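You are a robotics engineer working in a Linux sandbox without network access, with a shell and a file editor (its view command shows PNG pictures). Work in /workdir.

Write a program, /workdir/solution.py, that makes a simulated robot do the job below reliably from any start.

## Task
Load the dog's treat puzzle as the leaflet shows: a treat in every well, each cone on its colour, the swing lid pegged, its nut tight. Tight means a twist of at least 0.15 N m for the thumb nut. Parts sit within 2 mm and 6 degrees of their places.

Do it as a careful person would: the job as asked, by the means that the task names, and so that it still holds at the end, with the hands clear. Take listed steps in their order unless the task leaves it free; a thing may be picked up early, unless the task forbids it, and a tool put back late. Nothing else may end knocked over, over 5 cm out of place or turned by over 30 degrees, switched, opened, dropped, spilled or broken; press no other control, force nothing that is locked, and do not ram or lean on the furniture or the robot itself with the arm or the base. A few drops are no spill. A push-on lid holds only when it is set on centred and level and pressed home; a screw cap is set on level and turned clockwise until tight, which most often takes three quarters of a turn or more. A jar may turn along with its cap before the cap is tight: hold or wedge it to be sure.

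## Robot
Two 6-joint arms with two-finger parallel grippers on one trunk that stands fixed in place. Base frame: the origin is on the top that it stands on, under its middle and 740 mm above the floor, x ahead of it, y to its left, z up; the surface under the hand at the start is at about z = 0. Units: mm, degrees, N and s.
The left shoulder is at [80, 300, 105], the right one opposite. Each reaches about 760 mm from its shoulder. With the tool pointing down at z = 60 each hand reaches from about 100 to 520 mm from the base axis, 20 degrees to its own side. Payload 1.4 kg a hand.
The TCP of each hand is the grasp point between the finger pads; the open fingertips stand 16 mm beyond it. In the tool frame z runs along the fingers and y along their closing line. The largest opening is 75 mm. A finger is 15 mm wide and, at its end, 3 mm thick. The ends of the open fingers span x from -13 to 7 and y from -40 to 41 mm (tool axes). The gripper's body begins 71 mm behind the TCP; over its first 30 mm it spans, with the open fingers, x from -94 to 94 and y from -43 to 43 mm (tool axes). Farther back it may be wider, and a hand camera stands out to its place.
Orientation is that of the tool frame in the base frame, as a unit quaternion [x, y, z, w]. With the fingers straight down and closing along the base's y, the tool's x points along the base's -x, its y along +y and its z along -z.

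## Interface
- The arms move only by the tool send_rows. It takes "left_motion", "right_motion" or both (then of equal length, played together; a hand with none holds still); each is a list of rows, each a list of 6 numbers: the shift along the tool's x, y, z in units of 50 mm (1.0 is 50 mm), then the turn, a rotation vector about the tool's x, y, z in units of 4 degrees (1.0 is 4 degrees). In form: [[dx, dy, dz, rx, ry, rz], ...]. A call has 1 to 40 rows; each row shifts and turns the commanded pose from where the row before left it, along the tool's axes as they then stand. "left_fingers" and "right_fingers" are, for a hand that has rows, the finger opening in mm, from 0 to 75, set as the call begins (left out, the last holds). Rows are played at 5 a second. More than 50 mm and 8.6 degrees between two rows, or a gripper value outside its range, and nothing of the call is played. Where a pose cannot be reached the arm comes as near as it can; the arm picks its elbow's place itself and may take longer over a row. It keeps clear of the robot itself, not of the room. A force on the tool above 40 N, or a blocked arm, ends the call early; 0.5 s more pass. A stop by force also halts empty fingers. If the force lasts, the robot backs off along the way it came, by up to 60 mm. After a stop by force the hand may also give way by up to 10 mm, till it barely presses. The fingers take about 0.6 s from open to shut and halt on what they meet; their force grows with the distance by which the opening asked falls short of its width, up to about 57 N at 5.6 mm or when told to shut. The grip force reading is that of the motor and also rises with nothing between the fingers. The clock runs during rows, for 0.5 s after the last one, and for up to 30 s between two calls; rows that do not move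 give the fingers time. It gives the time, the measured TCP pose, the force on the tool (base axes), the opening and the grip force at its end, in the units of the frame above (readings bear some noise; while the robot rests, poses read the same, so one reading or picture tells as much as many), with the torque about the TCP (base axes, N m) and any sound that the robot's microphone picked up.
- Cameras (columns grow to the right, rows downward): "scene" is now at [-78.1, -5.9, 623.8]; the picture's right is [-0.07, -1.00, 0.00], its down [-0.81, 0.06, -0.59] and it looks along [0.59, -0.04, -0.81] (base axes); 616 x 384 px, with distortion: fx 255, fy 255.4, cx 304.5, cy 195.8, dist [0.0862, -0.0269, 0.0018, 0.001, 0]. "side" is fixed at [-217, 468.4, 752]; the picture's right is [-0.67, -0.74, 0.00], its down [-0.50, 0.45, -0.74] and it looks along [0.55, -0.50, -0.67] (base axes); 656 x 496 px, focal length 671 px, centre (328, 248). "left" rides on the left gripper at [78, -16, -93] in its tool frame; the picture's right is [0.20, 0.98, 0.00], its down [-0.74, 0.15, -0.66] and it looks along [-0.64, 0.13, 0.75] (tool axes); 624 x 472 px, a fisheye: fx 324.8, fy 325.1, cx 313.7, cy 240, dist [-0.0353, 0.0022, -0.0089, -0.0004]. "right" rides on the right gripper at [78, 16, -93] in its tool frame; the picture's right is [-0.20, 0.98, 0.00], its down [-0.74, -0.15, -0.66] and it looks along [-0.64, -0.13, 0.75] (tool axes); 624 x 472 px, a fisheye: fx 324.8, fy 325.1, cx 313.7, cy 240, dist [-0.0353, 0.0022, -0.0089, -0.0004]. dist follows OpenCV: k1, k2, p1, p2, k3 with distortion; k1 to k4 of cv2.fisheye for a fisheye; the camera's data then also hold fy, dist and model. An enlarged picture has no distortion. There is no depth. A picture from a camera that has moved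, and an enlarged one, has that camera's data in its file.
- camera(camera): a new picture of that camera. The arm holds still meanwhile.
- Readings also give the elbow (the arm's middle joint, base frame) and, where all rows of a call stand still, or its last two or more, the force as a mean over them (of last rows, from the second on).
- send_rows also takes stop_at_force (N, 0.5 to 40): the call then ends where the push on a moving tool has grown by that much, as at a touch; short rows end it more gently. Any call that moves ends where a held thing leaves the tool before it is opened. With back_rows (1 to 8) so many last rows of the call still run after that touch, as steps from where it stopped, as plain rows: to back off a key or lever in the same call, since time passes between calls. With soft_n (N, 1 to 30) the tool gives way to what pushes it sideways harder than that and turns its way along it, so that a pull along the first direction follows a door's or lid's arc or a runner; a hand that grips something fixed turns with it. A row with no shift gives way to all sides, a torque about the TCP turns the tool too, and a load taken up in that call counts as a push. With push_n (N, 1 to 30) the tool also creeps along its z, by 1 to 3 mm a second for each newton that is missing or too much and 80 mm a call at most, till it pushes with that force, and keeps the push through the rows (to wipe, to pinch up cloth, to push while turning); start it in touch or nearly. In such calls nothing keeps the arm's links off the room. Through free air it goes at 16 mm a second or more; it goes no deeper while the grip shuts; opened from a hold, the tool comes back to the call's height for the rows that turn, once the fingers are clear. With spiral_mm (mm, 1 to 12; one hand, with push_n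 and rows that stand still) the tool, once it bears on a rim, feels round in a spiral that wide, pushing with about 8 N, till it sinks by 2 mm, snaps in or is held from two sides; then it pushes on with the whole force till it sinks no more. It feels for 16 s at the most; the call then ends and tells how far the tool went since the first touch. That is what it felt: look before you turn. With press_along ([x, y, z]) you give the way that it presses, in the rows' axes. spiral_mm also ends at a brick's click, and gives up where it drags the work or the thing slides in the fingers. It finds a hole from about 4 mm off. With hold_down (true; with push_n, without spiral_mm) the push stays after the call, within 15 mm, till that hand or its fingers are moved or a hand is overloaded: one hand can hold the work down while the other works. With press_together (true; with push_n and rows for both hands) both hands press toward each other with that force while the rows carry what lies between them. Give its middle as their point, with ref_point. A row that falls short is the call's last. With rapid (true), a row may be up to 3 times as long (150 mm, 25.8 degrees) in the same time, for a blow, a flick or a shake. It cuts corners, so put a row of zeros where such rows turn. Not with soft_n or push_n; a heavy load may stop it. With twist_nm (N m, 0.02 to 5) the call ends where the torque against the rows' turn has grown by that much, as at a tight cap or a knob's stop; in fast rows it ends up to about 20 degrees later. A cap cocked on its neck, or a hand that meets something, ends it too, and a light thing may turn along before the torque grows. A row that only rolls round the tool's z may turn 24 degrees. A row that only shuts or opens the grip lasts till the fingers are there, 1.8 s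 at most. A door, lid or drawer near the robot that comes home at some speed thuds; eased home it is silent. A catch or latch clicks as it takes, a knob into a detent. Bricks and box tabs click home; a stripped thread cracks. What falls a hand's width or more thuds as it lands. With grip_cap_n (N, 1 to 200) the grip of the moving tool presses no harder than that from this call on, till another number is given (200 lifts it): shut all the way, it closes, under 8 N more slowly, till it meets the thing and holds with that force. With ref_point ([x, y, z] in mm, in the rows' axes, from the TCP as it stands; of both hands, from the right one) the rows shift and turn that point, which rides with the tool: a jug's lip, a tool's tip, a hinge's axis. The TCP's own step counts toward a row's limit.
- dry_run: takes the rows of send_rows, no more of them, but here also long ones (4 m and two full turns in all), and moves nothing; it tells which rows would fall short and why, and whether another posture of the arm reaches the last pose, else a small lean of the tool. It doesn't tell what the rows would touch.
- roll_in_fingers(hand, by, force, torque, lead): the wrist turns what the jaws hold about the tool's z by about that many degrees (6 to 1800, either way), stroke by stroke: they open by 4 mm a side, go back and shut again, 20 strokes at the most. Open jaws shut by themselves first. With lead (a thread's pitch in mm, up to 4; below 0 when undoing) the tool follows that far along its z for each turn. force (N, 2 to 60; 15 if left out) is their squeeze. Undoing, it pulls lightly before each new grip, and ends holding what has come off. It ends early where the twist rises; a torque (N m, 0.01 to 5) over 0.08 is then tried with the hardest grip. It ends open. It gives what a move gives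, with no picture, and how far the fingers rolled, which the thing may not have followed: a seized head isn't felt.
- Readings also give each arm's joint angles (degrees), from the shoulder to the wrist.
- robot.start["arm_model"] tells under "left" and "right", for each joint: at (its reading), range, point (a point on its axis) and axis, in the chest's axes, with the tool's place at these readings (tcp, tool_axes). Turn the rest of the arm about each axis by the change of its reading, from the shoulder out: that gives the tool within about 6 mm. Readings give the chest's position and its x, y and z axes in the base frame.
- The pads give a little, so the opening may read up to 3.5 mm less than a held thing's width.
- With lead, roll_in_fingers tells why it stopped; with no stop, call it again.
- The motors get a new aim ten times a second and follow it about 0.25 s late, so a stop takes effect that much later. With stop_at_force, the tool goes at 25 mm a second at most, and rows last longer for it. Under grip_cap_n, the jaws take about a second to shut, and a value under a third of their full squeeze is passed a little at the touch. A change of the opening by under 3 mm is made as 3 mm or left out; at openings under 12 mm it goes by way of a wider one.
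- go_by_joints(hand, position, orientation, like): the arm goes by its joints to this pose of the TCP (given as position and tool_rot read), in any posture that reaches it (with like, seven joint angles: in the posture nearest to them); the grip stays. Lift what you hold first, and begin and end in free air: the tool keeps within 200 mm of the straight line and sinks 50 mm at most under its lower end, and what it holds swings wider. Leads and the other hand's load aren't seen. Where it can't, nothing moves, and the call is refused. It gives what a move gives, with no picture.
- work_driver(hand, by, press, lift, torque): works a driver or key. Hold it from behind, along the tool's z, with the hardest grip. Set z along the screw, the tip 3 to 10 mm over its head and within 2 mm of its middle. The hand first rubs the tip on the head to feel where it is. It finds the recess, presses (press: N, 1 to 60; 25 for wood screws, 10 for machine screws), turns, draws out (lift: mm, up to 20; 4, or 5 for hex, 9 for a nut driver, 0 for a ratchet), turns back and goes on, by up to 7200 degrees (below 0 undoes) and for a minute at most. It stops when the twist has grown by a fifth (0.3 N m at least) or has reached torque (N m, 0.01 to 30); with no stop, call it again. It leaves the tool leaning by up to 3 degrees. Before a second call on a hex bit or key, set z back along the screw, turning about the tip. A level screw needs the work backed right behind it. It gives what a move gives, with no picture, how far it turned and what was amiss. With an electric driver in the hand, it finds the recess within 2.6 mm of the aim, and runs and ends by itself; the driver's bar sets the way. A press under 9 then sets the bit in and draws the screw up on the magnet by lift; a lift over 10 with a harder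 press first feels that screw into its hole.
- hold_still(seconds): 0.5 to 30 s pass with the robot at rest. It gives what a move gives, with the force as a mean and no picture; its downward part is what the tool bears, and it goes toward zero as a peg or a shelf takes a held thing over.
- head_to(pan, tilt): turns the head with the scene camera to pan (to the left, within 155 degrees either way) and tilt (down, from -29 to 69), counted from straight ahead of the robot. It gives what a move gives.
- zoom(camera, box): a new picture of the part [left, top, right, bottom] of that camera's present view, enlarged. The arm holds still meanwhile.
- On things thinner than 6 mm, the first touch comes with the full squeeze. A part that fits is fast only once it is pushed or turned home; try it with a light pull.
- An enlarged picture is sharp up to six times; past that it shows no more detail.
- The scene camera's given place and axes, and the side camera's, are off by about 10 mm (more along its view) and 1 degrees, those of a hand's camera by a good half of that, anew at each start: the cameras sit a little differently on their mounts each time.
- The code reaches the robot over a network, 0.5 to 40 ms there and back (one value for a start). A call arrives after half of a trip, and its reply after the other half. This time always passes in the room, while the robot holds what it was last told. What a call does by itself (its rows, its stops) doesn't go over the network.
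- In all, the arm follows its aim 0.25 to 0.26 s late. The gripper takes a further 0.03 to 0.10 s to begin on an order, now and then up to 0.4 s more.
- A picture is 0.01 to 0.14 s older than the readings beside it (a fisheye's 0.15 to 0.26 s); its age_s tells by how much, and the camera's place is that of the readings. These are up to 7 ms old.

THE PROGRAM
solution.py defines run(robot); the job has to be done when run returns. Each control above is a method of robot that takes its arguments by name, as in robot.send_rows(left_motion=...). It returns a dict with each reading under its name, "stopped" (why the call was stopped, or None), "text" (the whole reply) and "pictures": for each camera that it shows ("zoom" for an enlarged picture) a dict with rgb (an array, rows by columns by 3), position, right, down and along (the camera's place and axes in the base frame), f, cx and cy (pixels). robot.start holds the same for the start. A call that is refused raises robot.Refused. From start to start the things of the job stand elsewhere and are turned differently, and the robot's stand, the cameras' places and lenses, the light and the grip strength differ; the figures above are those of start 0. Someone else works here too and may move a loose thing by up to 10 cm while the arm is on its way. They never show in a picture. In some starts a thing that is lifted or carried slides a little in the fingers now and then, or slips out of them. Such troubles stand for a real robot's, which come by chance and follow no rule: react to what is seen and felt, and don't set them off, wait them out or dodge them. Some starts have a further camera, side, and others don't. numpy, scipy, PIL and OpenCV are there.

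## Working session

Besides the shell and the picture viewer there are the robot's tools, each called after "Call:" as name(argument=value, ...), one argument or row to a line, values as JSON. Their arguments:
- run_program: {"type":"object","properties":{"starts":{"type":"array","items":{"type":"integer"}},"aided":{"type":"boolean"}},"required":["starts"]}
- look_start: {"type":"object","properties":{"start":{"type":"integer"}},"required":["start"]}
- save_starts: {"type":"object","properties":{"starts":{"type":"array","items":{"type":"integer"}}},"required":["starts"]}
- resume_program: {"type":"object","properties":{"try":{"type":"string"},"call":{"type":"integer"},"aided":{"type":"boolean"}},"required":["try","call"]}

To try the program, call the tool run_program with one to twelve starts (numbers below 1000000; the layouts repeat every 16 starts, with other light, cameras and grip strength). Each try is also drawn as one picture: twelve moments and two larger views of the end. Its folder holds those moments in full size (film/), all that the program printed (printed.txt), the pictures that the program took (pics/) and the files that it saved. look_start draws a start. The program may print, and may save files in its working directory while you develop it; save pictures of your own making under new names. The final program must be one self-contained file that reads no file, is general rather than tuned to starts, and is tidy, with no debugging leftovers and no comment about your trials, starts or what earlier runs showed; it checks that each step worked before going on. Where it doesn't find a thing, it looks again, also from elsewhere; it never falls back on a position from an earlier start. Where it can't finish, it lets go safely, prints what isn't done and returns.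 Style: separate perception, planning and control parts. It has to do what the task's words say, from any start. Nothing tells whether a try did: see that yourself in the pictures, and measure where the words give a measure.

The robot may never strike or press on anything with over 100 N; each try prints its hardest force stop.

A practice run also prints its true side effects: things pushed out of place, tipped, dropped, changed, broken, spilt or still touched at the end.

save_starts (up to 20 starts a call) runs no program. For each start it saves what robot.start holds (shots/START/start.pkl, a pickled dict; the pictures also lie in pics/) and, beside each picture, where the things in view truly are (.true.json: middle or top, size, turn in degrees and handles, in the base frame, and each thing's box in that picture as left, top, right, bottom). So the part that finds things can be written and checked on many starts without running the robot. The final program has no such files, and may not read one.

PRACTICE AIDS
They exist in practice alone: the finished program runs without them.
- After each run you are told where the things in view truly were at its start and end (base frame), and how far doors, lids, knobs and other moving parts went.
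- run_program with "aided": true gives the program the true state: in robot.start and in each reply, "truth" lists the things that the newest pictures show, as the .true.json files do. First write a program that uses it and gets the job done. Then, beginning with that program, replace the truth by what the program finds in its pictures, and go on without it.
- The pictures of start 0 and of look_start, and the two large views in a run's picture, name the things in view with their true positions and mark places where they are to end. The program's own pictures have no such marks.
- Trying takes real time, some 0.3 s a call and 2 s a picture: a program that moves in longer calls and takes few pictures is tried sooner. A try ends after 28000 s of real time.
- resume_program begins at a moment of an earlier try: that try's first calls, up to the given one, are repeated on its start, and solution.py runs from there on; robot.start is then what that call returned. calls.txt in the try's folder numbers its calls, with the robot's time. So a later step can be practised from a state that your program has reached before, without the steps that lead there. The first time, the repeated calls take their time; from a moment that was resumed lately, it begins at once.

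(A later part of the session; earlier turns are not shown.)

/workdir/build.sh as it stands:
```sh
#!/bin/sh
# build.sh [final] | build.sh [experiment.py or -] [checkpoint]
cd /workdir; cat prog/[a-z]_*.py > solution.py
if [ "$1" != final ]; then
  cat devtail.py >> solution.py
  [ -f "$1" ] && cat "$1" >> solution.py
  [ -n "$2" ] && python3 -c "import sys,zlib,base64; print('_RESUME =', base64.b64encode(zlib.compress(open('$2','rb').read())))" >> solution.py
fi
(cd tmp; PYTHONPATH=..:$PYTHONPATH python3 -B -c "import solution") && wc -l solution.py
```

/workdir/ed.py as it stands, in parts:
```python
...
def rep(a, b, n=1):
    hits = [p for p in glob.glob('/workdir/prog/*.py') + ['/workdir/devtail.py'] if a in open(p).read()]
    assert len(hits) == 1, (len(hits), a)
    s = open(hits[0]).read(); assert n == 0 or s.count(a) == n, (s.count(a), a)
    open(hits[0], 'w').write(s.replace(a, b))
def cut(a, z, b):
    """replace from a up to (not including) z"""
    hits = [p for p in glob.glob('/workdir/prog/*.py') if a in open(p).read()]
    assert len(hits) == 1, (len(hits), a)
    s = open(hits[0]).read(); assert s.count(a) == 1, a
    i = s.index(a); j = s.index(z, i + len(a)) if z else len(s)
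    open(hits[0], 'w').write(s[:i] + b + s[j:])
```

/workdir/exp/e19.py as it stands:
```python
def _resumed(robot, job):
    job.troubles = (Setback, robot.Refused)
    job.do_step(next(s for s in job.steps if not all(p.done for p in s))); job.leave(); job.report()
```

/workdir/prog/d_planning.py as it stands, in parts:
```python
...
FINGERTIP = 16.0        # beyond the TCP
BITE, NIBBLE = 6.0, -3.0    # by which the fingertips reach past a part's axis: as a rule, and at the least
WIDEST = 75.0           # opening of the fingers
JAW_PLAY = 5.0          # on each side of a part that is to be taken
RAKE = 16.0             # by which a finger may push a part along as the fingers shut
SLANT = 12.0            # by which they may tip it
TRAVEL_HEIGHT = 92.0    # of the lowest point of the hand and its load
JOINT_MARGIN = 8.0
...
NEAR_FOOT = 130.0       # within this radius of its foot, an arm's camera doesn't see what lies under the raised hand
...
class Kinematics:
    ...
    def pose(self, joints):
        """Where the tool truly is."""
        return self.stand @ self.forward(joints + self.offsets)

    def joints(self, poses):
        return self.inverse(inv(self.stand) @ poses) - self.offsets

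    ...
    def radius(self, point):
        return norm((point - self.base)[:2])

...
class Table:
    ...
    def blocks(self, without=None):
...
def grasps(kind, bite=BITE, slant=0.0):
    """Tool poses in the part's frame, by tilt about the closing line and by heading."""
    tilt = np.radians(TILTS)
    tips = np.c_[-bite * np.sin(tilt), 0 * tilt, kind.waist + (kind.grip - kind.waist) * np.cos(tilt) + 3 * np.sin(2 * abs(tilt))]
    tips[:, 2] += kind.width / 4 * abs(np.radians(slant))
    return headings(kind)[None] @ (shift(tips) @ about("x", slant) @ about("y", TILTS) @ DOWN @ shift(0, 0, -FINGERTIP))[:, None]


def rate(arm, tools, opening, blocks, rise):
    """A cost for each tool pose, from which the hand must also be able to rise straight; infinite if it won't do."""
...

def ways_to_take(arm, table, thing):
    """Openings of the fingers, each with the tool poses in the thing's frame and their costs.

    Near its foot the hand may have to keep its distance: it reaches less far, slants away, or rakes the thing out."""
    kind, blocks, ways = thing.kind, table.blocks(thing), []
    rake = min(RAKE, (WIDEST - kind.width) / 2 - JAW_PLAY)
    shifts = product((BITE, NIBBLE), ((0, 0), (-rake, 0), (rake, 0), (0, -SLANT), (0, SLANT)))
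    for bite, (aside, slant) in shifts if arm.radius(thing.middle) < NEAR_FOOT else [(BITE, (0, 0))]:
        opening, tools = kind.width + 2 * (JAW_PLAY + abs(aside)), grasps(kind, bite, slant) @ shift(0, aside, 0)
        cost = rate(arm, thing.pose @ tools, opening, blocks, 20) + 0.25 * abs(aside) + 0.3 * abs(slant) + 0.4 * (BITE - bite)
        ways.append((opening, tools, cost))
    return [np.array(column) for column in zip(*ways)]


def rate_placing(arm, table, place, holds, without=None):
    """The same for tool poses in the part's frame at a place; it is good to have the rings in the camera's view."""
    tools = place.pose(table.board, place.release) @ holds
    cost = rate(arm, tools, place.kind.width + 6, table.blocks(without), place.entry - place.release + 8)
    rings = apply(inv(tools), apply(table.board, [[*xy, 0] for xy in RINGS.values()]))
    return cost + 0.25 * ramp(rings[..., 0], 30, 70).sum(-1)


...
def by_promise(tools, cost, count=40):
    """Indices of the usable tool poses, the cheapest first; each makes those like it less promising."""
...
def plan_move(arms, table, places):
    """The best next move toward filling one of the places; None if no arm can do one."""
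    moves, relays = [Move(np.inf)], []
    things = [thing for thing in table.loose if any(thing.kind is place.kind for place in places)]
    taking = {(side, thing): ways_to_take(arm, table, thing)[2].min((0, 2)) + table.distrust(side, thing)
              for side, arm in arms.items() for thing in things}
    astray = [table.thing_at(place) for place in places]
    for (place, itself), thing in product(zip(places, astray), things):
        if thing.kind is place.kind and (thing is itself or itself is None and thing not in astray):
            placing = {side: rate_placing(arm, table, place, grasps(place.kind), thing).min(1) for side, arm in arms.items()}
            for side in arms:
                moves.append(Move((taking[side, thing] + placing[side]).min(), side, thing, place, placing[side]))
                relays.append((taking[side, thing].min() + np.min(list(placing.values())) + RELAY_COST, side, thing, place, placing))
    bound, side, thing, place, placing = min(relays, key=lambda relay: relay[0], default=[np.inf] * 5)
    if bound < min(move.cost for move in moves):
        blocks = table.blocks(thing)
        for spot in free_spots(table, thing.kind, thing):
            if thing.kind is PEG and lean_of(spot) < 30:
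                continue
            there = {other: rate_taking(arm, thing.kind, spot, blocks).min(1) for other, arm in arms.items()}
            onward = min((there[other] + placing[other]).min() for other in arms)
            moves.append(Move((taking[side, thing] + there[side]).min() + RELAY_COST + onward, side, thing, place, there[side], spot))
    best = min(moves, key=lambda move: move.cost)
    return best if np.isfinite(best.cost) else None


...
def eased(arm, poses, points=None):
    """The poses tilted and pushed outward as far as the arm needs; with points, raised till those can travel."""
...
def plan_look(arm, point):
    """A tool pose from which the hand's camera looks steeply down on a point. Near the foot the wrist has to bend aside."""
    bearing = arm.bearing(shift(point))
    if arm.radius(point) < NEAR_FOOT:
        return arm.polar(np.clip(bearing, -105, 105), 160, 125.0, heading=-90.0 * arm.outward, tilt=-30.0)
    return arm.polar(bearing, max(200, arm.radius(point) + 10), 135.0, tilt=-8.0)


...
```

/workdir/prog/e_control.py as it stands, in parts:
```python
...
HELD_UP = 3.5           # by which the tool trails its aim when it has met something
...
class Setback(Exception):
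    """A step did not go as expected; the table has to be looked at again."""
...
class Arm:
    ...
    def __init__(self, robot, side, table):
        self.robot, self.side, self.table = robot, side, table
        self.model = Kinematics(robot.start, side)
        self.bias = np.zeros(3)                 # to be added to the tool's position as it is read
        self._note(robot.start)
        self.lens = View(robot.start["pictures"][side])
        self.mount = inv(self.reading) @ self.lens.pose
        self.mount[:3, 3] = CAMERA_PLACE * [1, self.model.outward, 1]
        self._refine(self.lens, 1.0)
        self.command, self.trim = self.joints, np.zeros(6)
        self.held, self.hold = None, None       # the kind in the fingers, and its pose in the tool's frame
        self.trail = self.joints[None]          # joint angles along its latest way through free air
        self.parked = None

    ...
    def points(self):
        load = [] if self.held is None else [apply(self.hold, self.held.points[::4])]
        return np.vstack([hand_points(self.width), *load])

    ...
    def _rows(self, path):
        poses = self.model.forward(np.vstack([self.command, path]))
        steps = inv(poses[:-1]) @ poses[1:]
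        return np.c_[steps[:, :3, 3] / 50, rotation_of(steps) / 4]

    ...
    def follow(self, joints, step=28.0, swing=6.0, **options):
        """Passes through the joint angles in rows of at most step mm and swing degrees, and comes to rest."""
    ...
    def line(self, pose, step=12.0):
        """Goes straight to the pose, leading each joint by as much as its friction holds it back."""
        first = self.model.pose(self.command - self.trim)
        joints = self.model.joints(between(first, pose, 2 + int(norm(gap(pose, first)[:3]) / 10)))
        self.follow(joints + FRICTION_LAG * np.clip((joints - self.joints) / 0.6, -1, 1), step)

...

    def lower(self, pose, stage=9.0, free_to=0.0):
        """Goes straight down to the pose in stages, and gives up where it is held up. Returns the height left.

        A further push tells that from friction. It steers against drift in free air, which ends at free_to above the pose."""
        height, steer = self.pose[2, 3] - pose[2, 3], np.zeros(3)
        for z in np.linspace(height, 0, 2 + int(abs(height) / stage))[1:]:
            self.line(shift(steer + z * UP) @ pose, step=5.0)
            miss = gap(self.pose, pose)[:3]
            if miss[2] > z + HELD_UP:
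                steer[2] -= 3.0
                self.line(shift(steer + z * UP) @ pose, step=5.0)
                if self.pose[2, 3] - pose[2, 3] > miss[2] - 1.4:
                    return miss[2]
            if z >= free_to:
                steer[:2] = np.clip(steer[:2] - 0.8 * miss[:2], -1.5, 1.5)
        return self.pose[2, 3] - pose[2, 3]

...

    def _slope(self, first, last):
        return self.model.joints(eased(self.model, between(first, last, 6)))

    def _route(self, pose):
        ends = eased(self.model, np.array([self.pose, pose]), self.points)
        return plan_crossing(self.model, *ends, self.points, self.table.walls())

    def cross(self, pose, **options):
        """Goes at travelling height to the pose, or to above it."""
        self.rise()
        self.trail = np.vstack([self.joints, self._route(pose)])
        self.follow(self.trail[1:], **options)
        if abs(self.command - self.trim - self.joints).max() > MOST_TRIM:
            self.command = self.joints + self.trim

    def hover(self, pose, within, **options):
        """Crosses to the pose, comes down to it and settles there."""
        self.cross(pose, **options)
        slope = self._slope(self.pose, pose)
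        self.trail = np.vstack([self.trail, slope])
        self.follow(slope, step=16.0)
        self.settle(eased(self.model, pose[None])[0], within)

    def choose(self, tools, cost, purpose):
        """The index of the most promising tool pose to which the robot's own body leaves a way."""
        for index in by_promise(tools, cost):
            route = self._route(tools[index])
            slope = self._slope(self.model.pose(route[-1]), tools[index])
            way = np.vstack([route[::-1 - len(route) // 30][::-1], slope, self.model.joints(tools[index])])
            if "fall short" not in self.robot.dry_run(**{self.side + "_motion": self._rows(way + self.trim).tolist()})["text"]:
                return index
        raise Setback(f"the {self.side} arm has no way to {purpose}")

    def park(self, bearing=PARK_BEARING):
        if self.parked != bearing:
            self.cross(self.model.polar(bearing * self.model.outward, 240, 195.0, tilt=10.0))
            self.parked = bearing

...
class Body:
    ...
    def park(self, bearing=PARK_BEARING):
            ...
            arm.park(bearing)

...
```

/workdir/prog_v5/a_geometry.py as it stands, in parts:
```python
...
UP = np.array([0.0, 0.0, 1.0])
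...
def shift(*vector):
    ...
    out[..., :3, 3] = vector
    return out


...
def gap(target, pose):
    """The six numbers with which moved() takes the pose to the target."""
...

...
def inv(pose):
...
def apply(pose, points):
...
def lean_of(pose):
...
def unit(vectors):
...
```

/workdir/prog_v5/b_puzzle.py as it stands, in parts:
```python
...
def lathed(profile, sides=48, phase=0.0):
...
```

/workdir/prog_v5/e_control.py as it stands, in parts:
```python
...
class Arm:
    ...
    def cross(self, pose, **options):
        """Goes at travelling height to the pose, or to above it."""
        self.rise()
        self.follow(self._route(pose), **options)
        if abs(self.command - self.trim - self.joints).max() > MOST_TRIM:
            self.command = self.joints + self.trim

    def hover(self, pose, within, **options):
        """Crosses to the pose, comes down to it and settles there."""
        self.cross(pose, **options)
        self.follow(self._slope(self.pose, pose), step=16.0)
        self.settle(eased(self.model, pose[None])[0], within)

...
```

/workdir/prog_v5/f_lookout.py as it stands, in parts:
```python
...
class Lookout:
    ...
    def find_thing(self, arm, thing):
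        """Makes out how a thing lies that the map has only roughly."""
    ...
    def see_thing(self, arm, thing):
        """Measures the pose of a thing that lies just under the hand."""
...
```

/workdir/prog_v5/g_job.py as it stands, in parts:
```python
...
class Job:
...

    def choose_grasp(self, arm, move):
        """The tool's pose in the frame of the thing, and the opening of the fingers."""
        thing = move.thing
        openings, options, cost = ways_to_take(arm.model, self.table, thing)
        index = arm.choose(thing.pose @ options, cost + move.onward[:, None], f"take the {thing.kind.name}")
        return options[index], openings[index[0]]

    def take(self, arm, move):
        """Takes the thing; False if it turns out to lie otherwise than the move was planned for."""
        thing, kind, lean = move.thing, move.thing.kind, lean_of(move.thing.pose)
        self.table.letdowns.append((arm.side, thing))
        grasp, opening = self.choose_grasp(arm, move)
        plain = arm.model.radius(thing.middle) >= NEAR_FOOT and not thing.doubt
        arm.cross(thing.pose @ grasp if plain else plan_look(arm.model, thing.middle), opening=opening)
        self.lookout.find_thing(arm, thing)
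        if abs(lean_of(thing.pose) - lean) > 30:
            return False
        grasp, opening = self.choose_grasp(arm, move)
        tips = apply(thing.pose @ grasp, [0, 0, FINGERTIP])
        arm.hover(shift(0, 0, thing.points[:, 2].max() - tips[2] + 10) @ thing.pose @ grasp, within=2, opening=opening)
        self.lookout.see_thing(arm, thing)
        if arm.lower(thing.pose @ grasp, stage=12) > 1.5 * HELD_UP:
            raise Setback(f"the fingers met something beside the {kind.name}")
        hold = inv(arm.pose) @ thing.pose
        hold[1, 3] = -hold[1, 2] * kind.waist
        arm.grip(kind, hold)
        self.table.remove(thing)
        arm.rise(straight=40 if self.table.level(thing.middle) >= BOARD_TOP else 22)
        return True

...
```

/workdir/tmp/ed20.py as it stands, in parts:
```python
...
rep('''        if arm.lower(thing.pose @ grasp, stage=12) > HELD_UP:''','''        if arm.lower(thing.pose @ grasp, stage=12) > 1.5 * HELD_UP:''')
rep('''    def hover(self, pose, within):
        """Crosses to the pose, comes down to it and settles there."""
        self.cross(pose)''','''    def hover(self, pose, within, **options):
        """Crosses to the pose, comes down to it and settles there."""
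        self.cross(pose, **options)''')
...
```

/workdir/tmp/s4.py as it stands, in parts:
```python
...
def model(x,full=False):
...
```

```bash
cd /workdir; cat > tmp/e3.py <<'E'
from ed import *
rep('''RAKE = 16.0             # by which a finger may push a part along as the fingers shut
SLANT = 12.0            # by which they may tip it
''','''SLANT = 12.0            # by which the fingers may tip a part as they shut
''')
rep('''JAW_PLAY = 5.0          # on each side of a part that is to be taken
''','''JAW_PLAY = 5.0          # on each side of a part that is to be taken
''')
cut('''def ways_to_take(''','''def rate_placing(''','''def ways_to_take(arm, table, thing):
    """Tool poses in the thing's frame and their costs. Near its foot the hand may have to reach less far, or slant away."""
    ways = list(product((BITE, NIBBLE), (0, -SLANT, SLANT))) if arm.radius(thing.middle) < NEAR_FOOT else [(BITE, 0)]
    tools = np.array([grasps(thing.kind, *way) for way in ways])
    cost = rate(arm, thing.pose @ tools, thing.kind.width + 2 * JAW_PLAY, table.blocks(thing), 20)
    return tools, cost + np.array([0.4 * (BITE - bite) + 0.3 * abs(slant) for bite, slant in ways])[:, None, None]


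def approach(thing, tool):
    """The pose, just clear of the thing, from which the fingers come in along their length."""
    return tool @ shift(0, 0, (thing.points[:, 2].max() + 10 - apply(tool, [0, 0, FINGERTIP])[2]) / tool[2, 2])


''')
rep("ways_to_take(arm, table, thing)[2].min((0, 2))","ways_to_take(arm, table, thing)[1].min((0, 2))")
rep('''        self.trail = self.joints[None]          # joint angles along its latest way through free air
''','')
cut('''    def lower(self, pose''','''    def _slope(''','''    def lower(self, pose, stage=9.0, free_to=0.0, way=UP):
        """Goes down to the pose in stages, from that way, and gives up where it is held up. Returns the height left.

        A further push tells that from friction. It steers against drift in free air, which ends at free_to above the pose."""
        height, steer = self.pose[2, 3] - pose[2, 3], np.zeros(3)
        for z in np.linspace(height, 0, 2 + int(abs(height) / stage))[1:]:
            aim = shift(z * way / way[2]) @ pose
            self.line(shift(steer) @ aim, step=5.0)
            miss = gap(self.pose, aim)[:3]
            if miss[2] > HELD_UP:
                steer[2] -= 3.0
                self.line(shift(steer) @ aim, step=5.0)
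                if self.pose[2, 3] - aim[2, 3] > miss[2] - 1.4:
                    return z + miss[2]
            if z >= free_to:
                steer[:2] = np.clip(steer[:2] - 0.8 * miss[:2], -1.5, 1.5)
        return self.pose[2, 3] - pose[2, 3]

    def rise(self, straight=0.0, tries_left=3):
        """Goes up by so much without turning, and on to travelling height."""
        try:
            if straight:
                self.line(eased(self.model, shift(straight * UP) @ self.pose[None])[0], step=7.0)
            top = eased(self.model, self.pose[None], self.points)[0]
            if top[2, 3] > self.pose[2, 3] + 3:
                self.follow(self._slope(self.pose, top))
        except OutOfReach:
            if not (tries_left and self._edge_away()):
                raise
            self.rise(tries_left=tries_left - 1)

    def _edge_away(self):
        """Draws the hand slantwise up and away from the robot's body; False if no way is free."""
        ways = unit(lathed([(1, 2), (1, 1), (2, 1)], 8))
        for way in ways[np.argsort(ways @ self.pose[:3, 2])]:
            path = self.model.joints(shift(np.outer([10, 20, 30], way)) @ self.pose)
            if self._reaches(path):
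                self.follow(path, step=7.0)
                return True
        return False

    def _reaches(self, path):
        return "fall short" not in self.robot.dry_run(**{self.side + "_motion": self._rows(path + self.trim).tolist()})["text"]

''')
rep('''        self.trail = np.vstack([self.joints, self._route(pose)])
        self.follow(self.trail[1:], **options)
''','''        self.follow(self._route(pose), **options)
''')
rep('''        slope = self._slope(self.pose, pose)
        self.trail = np.vstack([self.trail, slope])
        self.follow(slope, step=16.0)
''','''        self.follow(self._slope(self.pose, pose), step=16.0)
''')
cut('''    def choose(self, tools''','''    def park(''','''    def choose(self, tools, cost, purpose, before=lambda tool: tool):
        """The index of the most promising tool pose to which the robot's own body leaves a way, if possible with some to spare."""
        for spare, index in product((4.0, 0.0), by_promise(tools, cost)):
            tool = tools[index]
            route = self._route(before(tool))
            slope = self._slope(self.model.pose(route[-1]), before(tool))
            ends = shift(np.outer([0, spare], unit((self.model.base - tool[:3, 3]) * [1, 1, 0]))) @ tool
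            if self._reaches(np.vstack([route[::-1 - len(route) // 30][::-1], slope, self.model.joints(ends)])):
                return index
        raise Setback(f"the {self.side} arm has no way to {purpose}")

''')
cut('''    def choose_grasp(''','''        hold = inv(arm.pose) @ thing.pose''','''    def choose_grasp(self, arm, move):
        """The tool's pose in the frame of the thing."""
        thing = move.thing
        options, cost = ways_to_take(arm.model, self.table, thing)
        purpose = f"take the {thing.kind.name}"
        return options[arm.choose(thing.pose @ options, cost + move.onward[:, None], purpose, partial(approach, thing))]

    def take(self, arm, move):
        """Takes the thing; False if it turns out to lie otherwise than the move was planned for."""
        thing, kind, lean = move.thing, move.thing.kind, lean_of(move.thing.pose)
        self.table.letdowns.append((arm.side, thing))
        plain = arm.model.radius(thing.middle) >= NEAR_FOOT and not thing.doubt
        look = thing.pose @ self.choose_grasp(arm, move) if plain else plan_look(arm.model, thing.middle)
        arm.cross(look, opening=kind.width + 2 * JAW_PLAY)
        self.lookout.find_thing(arm, thing)
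        if abs(lean_of(thing.pose) - lean) > 30:
            return False
        grasp = self.choose_grasp(arm, move)
        arm.hover(approach(thing, thing.pose @ grasp), within=2)
        self.lookout.see_thing(arm, thing)
        tool = thing.pose @ grasp
        if arm.lower(tool, stage=12, way=-tool[:3, 2]) > 1.5 * HELD_UP:
            raise Setback(f"the fingers met something beside the {kind.name}")
''')
rep('''    def hover(self, pose, within, **options):
        """Crosses to the pose, comes down to it and settles there."""
        self.cross(pose, **options)
''','''    def hover(self, pose, within):
        """Crosses to the pose, comes down to it and settles there."""
        self.cross(pose)
''')
E
PYTHONPATH=.:$PYTHONPATH python tmp/e3.py; grep -n "opening=" prog/g_job.py prog/f_lookout.py;  ./build.sh exp/e19.py runs/036_start72/ck_252.pkl
```

```text
prog/g_job.py:36:        arm.cross(look, opening=kind.width + 2 * JAW_PLAY)
prog/g_job.py:141:        arm.cross(above @ home.pose(self.table.board) @ stroke[0], opening=NUT.width + 2 * NUT_PLAY)
prog/g_job.py:213:                arm.cross(plan_look(arm.model, thing.middle), opening=WIDEST)
prog/f_lookout.py:42:            arm.cross(pose, opening=WIDEST)
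prog/f_lookout.py:85:                arm.cross(pose, opening=WIDEST)
2027 solution.py
```

Call:
resume_program(
  try="036_start72",
  call=252,
)

```text
start 72: the program ran to its end; ended at 510 s after 76 calls; force stops 0; side effects: none; picture: runs/043_start72/film.png
truly, at the start (base frame, mm): puzzle board middle [239.0, -91.0, 33.0], turned -162.0 degrees; round dog treat middle [291.0, 235.0, 12.0], turned 11.0 degrees; round dog treat middle [78.0, 159.0, 8.0], turned 65.0 degrees; round dog treat middle [9.0, 224.0, 8.0], turned -172.0 degrees; round dog treat middle [433.0, 192.0, 8.0], turned -158.0 degrees; round dog treat middle [288.0, 195.0, 12.0], turned -90.0 degrees; red hiding cone middle [385.0, 306.0, 24.0], turned 71.0 degrees; yellow hiding cone middle [355.0, 199.0, 24.0], turned -158.0 degrees; green hiding cone middle [246.0, 148.0, 24.0], turned 90.0 degrees; swing lid middle [360.0, -355.0, 10.0], turned -90.0 degrees; spacer ring middle [290.0, -275.0, 9.0], turned -90.0 degrees; locking peg middle [255.0, -375.0, 25.0], turned -90.0 degrees; locking peg middle [255.0, -437.0, 25.0], turned -90.0 degrees; thumb nut middle [200.0, -334.0, 15.0], turned 99.0 degrees; treat puzzle parts tray middle [300.0, 235.0, 6.0], turned -90.0 degrees; treat puzzle parts tray middle [300.0, -355.0, 9.0], turned -90.0 degrees
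truly, at the end (base frame, mm): puzzle board middle [239.0, -90.0, 33.0], turned -162.0 degrees; round dog treat middle [298.0, -29.0, 17.0], turned -85.0 degrees; round dog treat middle [154.0, -75.0, 17.0], turned 33.0 degrees; round dog treat middle [295.0, -111.0, 17.0], turned -170.0 degrees; round dog treat middle [203.0, -139.0, 17.0], turned -133.0 degrees; round dog treat middle [226.0, -51.0, 17.0], turned -125.0 degrees; red hiding cone middle [385.0, 306.0, 24.0], turned 71.0 degrees; yellow hiding cone middle [355.0, 199.0, 24.0], turned -159.0 degrees; green hiding cone middle [246.0, 148.0, 24.0], turned 90.0 degrees; swing lid middle [360.0, -355.0, 10.0], turned -90.0 degrees; spacer ring middle [290.0, -275.0, 9.0], turned -90.0 degrees; locking peg middle [255.0, -375.0, 25.0], turned -90.0 degrees; locking peg middle [255.0, -437.0, 25.0], turned -90.0 degrees; thumb nut middle [200.0, -334.0, 15.0], turned 99.0 degrees; teal t-shirt middle [134.0, 546.0, 46.0], its own corners (two of the hem, then the upper outer ends) [[91.0, 448.0, 2.0], [110.0, 480.0, 1.0], [174.0, 450.0, 30.0], [159.0, 450.0, 4.0]], the middle of its top edge [155.0, 605.0, 79.0], 13% lying open; treat puzzle parts tray middle [300.0, -355.0, 9.0], turned -90.0 degrees
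Not done: swing lid not in its place, peg not in its place, peg not in its place, spacer not in its place, thumb nut not in its place, red cone not in its place, yellow cone not in its place, green cone not in its place.
```

```bash
cd /workdir; grep -c dry_run runs/043_start72/trace.txt; grep -v "dry_run\|survey\|search" runs/043_start72/trace.txt | head -60 | cut -c1-220
```

```text
5
[252 0s] plan_move ==== left treat from [  8.6 224.6   0. ] to (-48.0, 36.0) cost 16.6
[256 376s] locate_resting treat q=1.00/110/1 [ 0.6 -0.5  1.8 -0.   0.   0. ] at [  6.4 226.1   1.8] lean 0
[265 384s] settle [-0.6 -0.9  1.6  0.1 -0.2 -0.3] trim [ 0.   0.1 -0.4  0.4  0.1 -0.2]
[266 384s] locate_resting treat q=1.00/110/1 [-1.8 -1.1 -0.6  0.1  0.  -0. ] at [  4.6 225.1   1.3] lean 0
[268 386s] lower left 0.3 [-0.1 -0.1]
[269 388s] grip width 24.6 hold [-7.1  1.6 22.2] tilt 32 q [149.   4. 138.  70.  93. -31.]
[270 389s] send_rows | left hand out of reach, approached as far as the arm can: row 2 (row 2: the arm would meet the robot's body; short by 6.0 mm and 0.0 degrees) left joints allow a turn about the tool's z of: [0.0, 0
[270 389s] SETBACK the left arm fell short of its aim
[277 403s] locate_held treat q=0.96/68/1 [-0.   0.3  0.3  0.1 -0.1  0.1]
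[278 403s] locate_board q=0.85/367/1 [-1.5 -0.7  0.7 -0.1 -0.  -0.1]
[284 419s] settle [ 0.1  0.5 -0.   0.6  0.1 -0. ] trim [-0.2 -0.5  0.9 -0.1 -0.1  0.4]
[285 419s] locate_held treat q=0.94/67/1 [ 0.  -0.2  0.   0.2 -0.   0.1]
[286 419s] locate_board q=0.78/389/1 [0.1 0.5 1.2 0.  0.1 0.1]
[289 429s] settle [-0.4  0.4  0.4  0.2  0.1  0.1] trim [-0.3 -0.5  0.7  0.5 -0.2  0.3]
[290 429s] locate_held treat q=0.92/64/1 [-0.1  0.2 -0.2  0.  -0.   0. ]
[291 429s] locate_board q=0.76/385/1 [0.3 0.5 1.4 0.1 0.1 0. ]
[295 443s] settle [-0.6  0.8 -0.9  0.5 -0.  -0.2] trim [-0.2 -0.8  1.2  0.8 -0.   0.4]
[296 443s] locate_held treat q=0.95/67/1 [ 0.3 -0.1  0.2  0.1  0.1  0. ]
[297 443s] locate_board q=0.78/382/1 [ 0.2  0.1  1.4  0.1  0.  -0. ]
[301 456s] settle [ 0.7  1.   0.4  0.1  0.1 -0. ] trim [-0.1 -0.6  0.8  1.5 -0.2  0.5]
[302 456s] locate_held treat q=0.95/67/1 [-0.2 -0.3 -0.1  0.1 -0.   0.1]
[303 456s] locate_board q=0.77/383/1 [0.2 0.3 1.4 0.1 0.1 0.1]
[306 467s] settle [ 0.2  0.6  0.8  0.4 -0.  -0.1] trim [-0.2 -0.5  0.5  1.5 -0.1  0.3]
[307 467s] locate_held treat q=0.94/66/1 [ 0.1  0.2 -0.  -0.   0.1 -0. ]
[308 467s] locate_board q=0.78/388/1 [0.4 0.1 1.5 0.1 0.1 0. ]
[312 480s] settle [-0.2  0.9 -0.   0.3 -0.   0.2] trim [-0.3 -0.7  0.7  1.5  0.1  0.5]
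[313 480s] locate_held treat q=0.94/66/1 [-0.1  0.1 -0.1  0.  -0.   0. ]
[314 480s] locate_board q=0.78/386/1 [ 0.2  0.2  1.5  0.1  0.1 -0. ]
[318 494s] settle [ 0.   1.  -0.2  0.3  0.1 -0. ] trim [-0.4 -0.8  1.2  1.5  0.1  0.1]
[319 494s] locate_held treat q=0.94/68/1 [ 0.1 -0.3  0.   0.1  0.   0.1]
[320 494s] locate_board q=0.77/383/1 [0.1 0.1 1.6 0.1 0.  0. ]
[324 499s] locate_board q=0.79/404/1 [-0.7 -0.1  1.1 -0.1  0.  -0. ]
[325 499s] well_is_filled 0.36 0.000 off [ 1.7 -2.7]
[325 499s] inspect True
```

```bash
cd /workdir; ./build.sh - runs/036_start70/ck_323.pkl
```

```text
2024 solution.py
```

Call:
resume_program(
  try="036_start70",
  call=323,
)

```text
start 70: the program ran to its end; ended at 1292 s after 455 calls; force stops 0; side effects: none; picture: runs/044_start70/film.png
truly, at the start (base frame, mm): puzzle board middle [338.0, -79.0, 33.0], turned 173.0 degrees; round dog treat middle [258.0, 350.0, 12.0], turned 137.0 degrees; round dog treat middle [267.0, 218.0, 12.0], turned -128.0 degrees; round dog treat middle [172.0, 82.0, 8.0], turned -90.0 degrees; round dog treat middle [299.0, 267.0, 12.0], turned -82.0 degrees; round dog treat middle [317.0, 187.0, 12.0], turned 78.0 degrees; red hiding cone middle [373.0, 349.0, 24.0], turned -23.0 degrees; yellow hiding cone middle [421.0, 223.0, 24.0], turned -162.0 degrees; green hiding cone middle [418.0, 138.0, 24.0], turned -146.0 degrees; swing lid middle [410.0, -355.0, 10.0], turned -90.0 degrees; spacer ring middle [340.0, -275.0, 9.0], turned -90.0 degrees; locking peg middle [305.0, -375.0, 25.0], turned -90.0 degrees; locking peg middle [305.0, -437.0, 25.0], turned -90.0 degrees; thumb nut middle [138.0, -240.0, 11.0], turned -57.0 degrees; treat puzzle parts tray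 middle [353.0, 240.0, 6.0], turned -88.0 degrees; treat puzzle parts tray middle [350.0, -355.0, 9.0], turned -90.0 degrees
truly, at the end (base frame, mm): puzzle board middle [338.0, -80.0, 33.0], turned 173.0 degrees; round dog treat middle [418.0, -50.0, 17.0], turned 38.0 degrees; round dog treat middle [286.0, -110.0, 17.0], turned -61.0 degrees; round dog treat middle [268.0, -32.0, 17.0], turned -114.0 degrees; round dog treat middle [343.0, -41.0, 17.0], turned -15.0 degrees; round dog treat middle [381.0, -123.0, 17.0], turned -12.0 degrees; red hiding cone middle [418.0, -50.0, 45.0], turned -35.0 degrees; yellow hiding cone middle [343.0, -40.0, 45.0], turned -103.0 degrees; green hiding cone middle [269.0, -31.0, 45.0], turned -49.0 degrees; swing lid middle [333.0, -116.0, 38.0], turned -8.0 degrees; spacer ring middle [334.0, -115.0, 48.0], turned -36.0 degrees; locking peg middle [245.0, -104.0, 40.0], turned -19.0 degrees; locking peg middle [423.0, -128.0, 40.0], turned -4.0 degrees; thumb nut middle [334.0, -116.0, 63.0], turned 35.0 degrees; teal t-shirt middle [184.0, 546.0, 46.0], its own corners (two of the hem, then the upper outer ends) [[141.0, 448.0, 2.0], [160.0, 480.0, 1.0], [224.0, 450.0, 30.0], [209.0, 450.0, 4.0]], the middle of its top edge [205.0, 605.0, 79.0], 13% lying open; treat puzzle parts tray middle [350.0, -355.0, 9.0], turned -90.0 degrees
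The puzzle is loaded.
```

```bash
cd /workdir; grep -c dry_run runs/044_start70/trace.txt; grep "====\|SETBACK\|grip\|lower\|inspect\|resting\|twist True\|Trace" runs/044_start70/trace.txt | head -70 | cut -c1-180
```

```text
0
[323 0s] plan_move ==== right swing lid from [ 368.4 -156.6   32. ] to (0.0, 36.0) cost 1.8
[326 507s] locate_resting swing lid q=0.89/222/2 [-1.5  0.3 -0.9 -0.  -0.1  0. ] at [ 366.9 -156.3   31.1] lean 0
[331 513s] locate_resting swing lid q=0.91/230/1 [ 0.7 -0.1  0.2 -0.  -0.1 -0. ] at [ 367.6 -156.3   31.3] lean 0
[333 515s] lower left 0.2 [-0.4 -0.6]
[334 517s] grip width 44.7 hold [ 0.2 -0.  18.7] tilt 0 q [20. 22. 95. 64. 90. 44.]
[361 556s] lower left 0.9 [ 0.2 -1.1]
[365 560s] inspect True
[365 560s] plan_move ==== right peg from [ 314.7 -376.     4. ] to (90.0, 36.0) cost 0.8
[369 564s] locate_resting peg q=1.00/108/1 [-0.9  0.2  0.8 -0.   0.   0. ] at [ 316.2 -379.     4.8] lean 0
[374 570s] locate_resting peg q=1.00/113/1 [ 0.7  0.8 -0.5 -0.   0.   0. ] at [ 316.8 -378.2    4.3] lean 0
[377 573s] lower left 2.2 [ 0.1 -0.4]
[378 576s] grip width 20.9 hold [-0.3 -0.  44.2] tilt 0 q [-17.  10. 111.  60.  90.   2.]
[396 596s] lower left 1.5 [-0.3 -0.5]
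[401 600s] inspect True
[401 600s] plan_move ==== right peg from [ 314.5 -437.9    4. ] to (-90.0, 36.0) cost 1.4
[405 605s] locate_resting peg q=0.99/107/1 [-0.9  0.4  0.8 -0.   0.  -0. ] at [ 316.3 -441.2    4.8] lean 0
[410 610s] locate_resting peg q=0.95/106/1 [ 0.3 -0.4 -0.1 -0.   0.   0. ] at [ 316.6 -441.7    4.7] lean 0
[413 614s] lower left 1.2 [0.2 0.5]
[414 616s] grip width 20.7 hold [ 3.1  0.  43.6] tilt 5 q [-29.  11. 110.  56.  91.   6.]
[433 641s] lower left 1.5 [ 1.2 -1.2]
[438 646s] inspect True
[438 646s] plan_move ==== right spacer from [ 349.7 -276.3    4. ] to (0.0, 36.0) cost 1.1
[442 649s] locate_resting spacer q=0.95/114/1 [ 0.2 -0.1  0.2 -0.  -0.  -0. ] at [ 351.3 -277.9    4.2] lean 0
[447 656s] locate_resting spacer q=0.97/116/1 [ 0.6  0.8 -0.3 -0.  -0.   0. ] at [ 351.9 -277.1    3.9] lean 0
[449 658s] lower left 0.1 [ 1.7 -0.8]
[450 660s] grip width 30.9 hold [-1.7  0.  18.6] tilt 0 q [  4.  17. 109.  56.  90.   6.]
[469 681s] lower left 7.3 [-0.4 -0.9]
[471 692s] lower left 0.6 [-0.9 -0.4]
[476 696s] inspect True
[476 696s] plan_move ==== right thumb nut from [ 148.6 -242.4    0. ] to (0.0, 36.0) cost 8.7
[479 703s] locate_resting thumb nut q=1.00/131/1 [0.1 0.1 0.9 0.1 0.2 1.4] at [ 146.2 -241.6    0.9] lean 0
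[486 718s] locate_resting thumb nut q=0.87/113/6 [ 2.  -0.4  0.1 -0.1  0.  -0.3] at [ 148.2 -242.     1. ] lean 0
[488 721s] lower left 1.1 [ 1.1 -0.1]
[489 723s] grip width 37.8 hold [-6.2  2.3 23.7] tilt 23 q [ 31.   1. 136.  68.  93.  25.]
[522 761s] lower left 1.0 [ 0.1 -0.1]
[530 770s] inspect True
[530 770s] plan_tightening ==== right 230 deg tilt 0
[543 791s] lower left 0.7 [-0.3  0.2]
[548 801s] grip width 38.4 hold [-0.2  0.2 20.7] tilt 0 q [  40.   11.  103.   67.   90. -106.]
[557 830s] grip width 38.6 hold [ 0.8 -0.3 20.1] tilt 0 q [  40.   11.  104.   66.   90. -107.]
[565 856s] grip width 38.6 hold [ 0.2  0.1 21.3] tilt 0 q [  40.   11.  103.   67.   90. -107.]
[573 883s] grip width 37.9 hold [ 0.3  0.9 19.5] tilt 0 q [  40.   11.  104.   66.   90. -107.]
[582 913s] grip width 38.6 hold [-0.2  0.5 20. ] tilt 0 q [  40.   12.  103.   67.   90. -107.]
[590 939s] grip width 38.6 hold [ 0.6  0.5 19.7] tilt 0 q [  40.   11.  104.   67.   90. -107.]
[598 965s] grip width 37.9 hold [-0.  -0.2 20.5] tilt 0 q [  40.   11.  103.   67.   90. -107.]
[606 991s] grip width 38.6 hold [-0.7 -0.2 20.8] tilt 0 q [  40.   11.  104.   66.   90. -106.]
[615 1020s] grip width 38.6 hold [-0.5 -0.1 20.5] tilt 0 q [  40.   11.  104.   67.   90. -107.]
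[623 1047s] grip width 37.9 hold [ 0.   0.9 20.2] tilt 0 q [  40.   11.  104.   67.   90. -106.]
[625 1052s] twist True 0.25 at 17/46 [ 0.7  0.5  0.4 -0.   0.9  1.7] F [1.3, -1.0, 0.0] M [0.23, 0.35, -0.07]
[627 1059s] twist True 0.60 at 20/46 [ 0.5  0.9  0.5  0.3  0.7 -0.9] F [0.7, -0.3, -0.7] M [0.05, 0.09, 0.0]
[632 1063s] inspect True
[632 1063s] plan_move ==== left green cone from [427.6 136.4   4. ] to (75.0, -40.0) cost 0.6
[637 1075s] locate_resting green cone q=0.86/131/10 [ 1.5  1.9 -1.1 -0.  -0.  -0. ] at [429.1 138.3   2.9] lean 0
[643 1084s] locate_resting green cone q=0.83/125/2 [-0.3 -0.1  0.  -0.  -0.1  0. ] at [428.8 138.2   2.9] lean 0
[646 1089s] lower left 2.3 [-1.1  0. ]
[647 1091s] grip width 42.6 hold [ 0.4  0.  30.3] tilt 0 q [ 28.  38.  74.  70.  90. -44.]
[665 1116s] lower left 0.9 [ 0.1 -0.6]
[670 1121s] inspect True
[670 1121s] plan_move ==== left yellow cone from [430.9 221.6   4. ] to (0.0, -40.0) cost 1.1
[675 1126s] locate_resting yellow cone q=0.95/145/2 [ 1.6  2.5  0.5 -0.5 -2.  -0. ] at [432.5 224.1   4.5] lean 2
[681 1136s] locate_resting yellow cone q=0.92/139/1 [ 0.1  0.4 -0.5  0.2 -0.   0. ] at [432.6 224.5   4.1] lean 2
[685 1141s] lower left -0.3 [-0.1  0. ]
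[686 1144s] grip width 42.7 hold [ 0.2  0.  27.7] tilt 2 q [11. 34. 81. 65. 90.  6.]
[707 1176s] lower left 0.6 [ 0.1 -0.7]
[712 1180s] inspect True
[712 1180s] plan_move ==== left red cone from [382.3 348.2   4. ] to [140.   0.   0.] cost 2.9
[717 1193s] locate_resting red cone q=0.93/141/6 [ 0.  -0.3  2.1  4.  -0.3  0. ] at [381.3 353.2   6.1] lean 4
[723 1205s] locate_resting red cone q=0.87/131/2 [ 1.8 -0.9 -0.9 -0.7 -1.2 -0.1] at [383.1 352.3   5.1] lean 4
[727 1210s] lower left 1.7 [0.8 0. ]
[728 1212s] grip width 42.6 hold [-0.8  0.  29.7] tilt 3 q [-7. 23. 98. 60. 93. -0.]
```

```bash
cd /workdir; ./build.sh
```

```text
2023 solution.py
```

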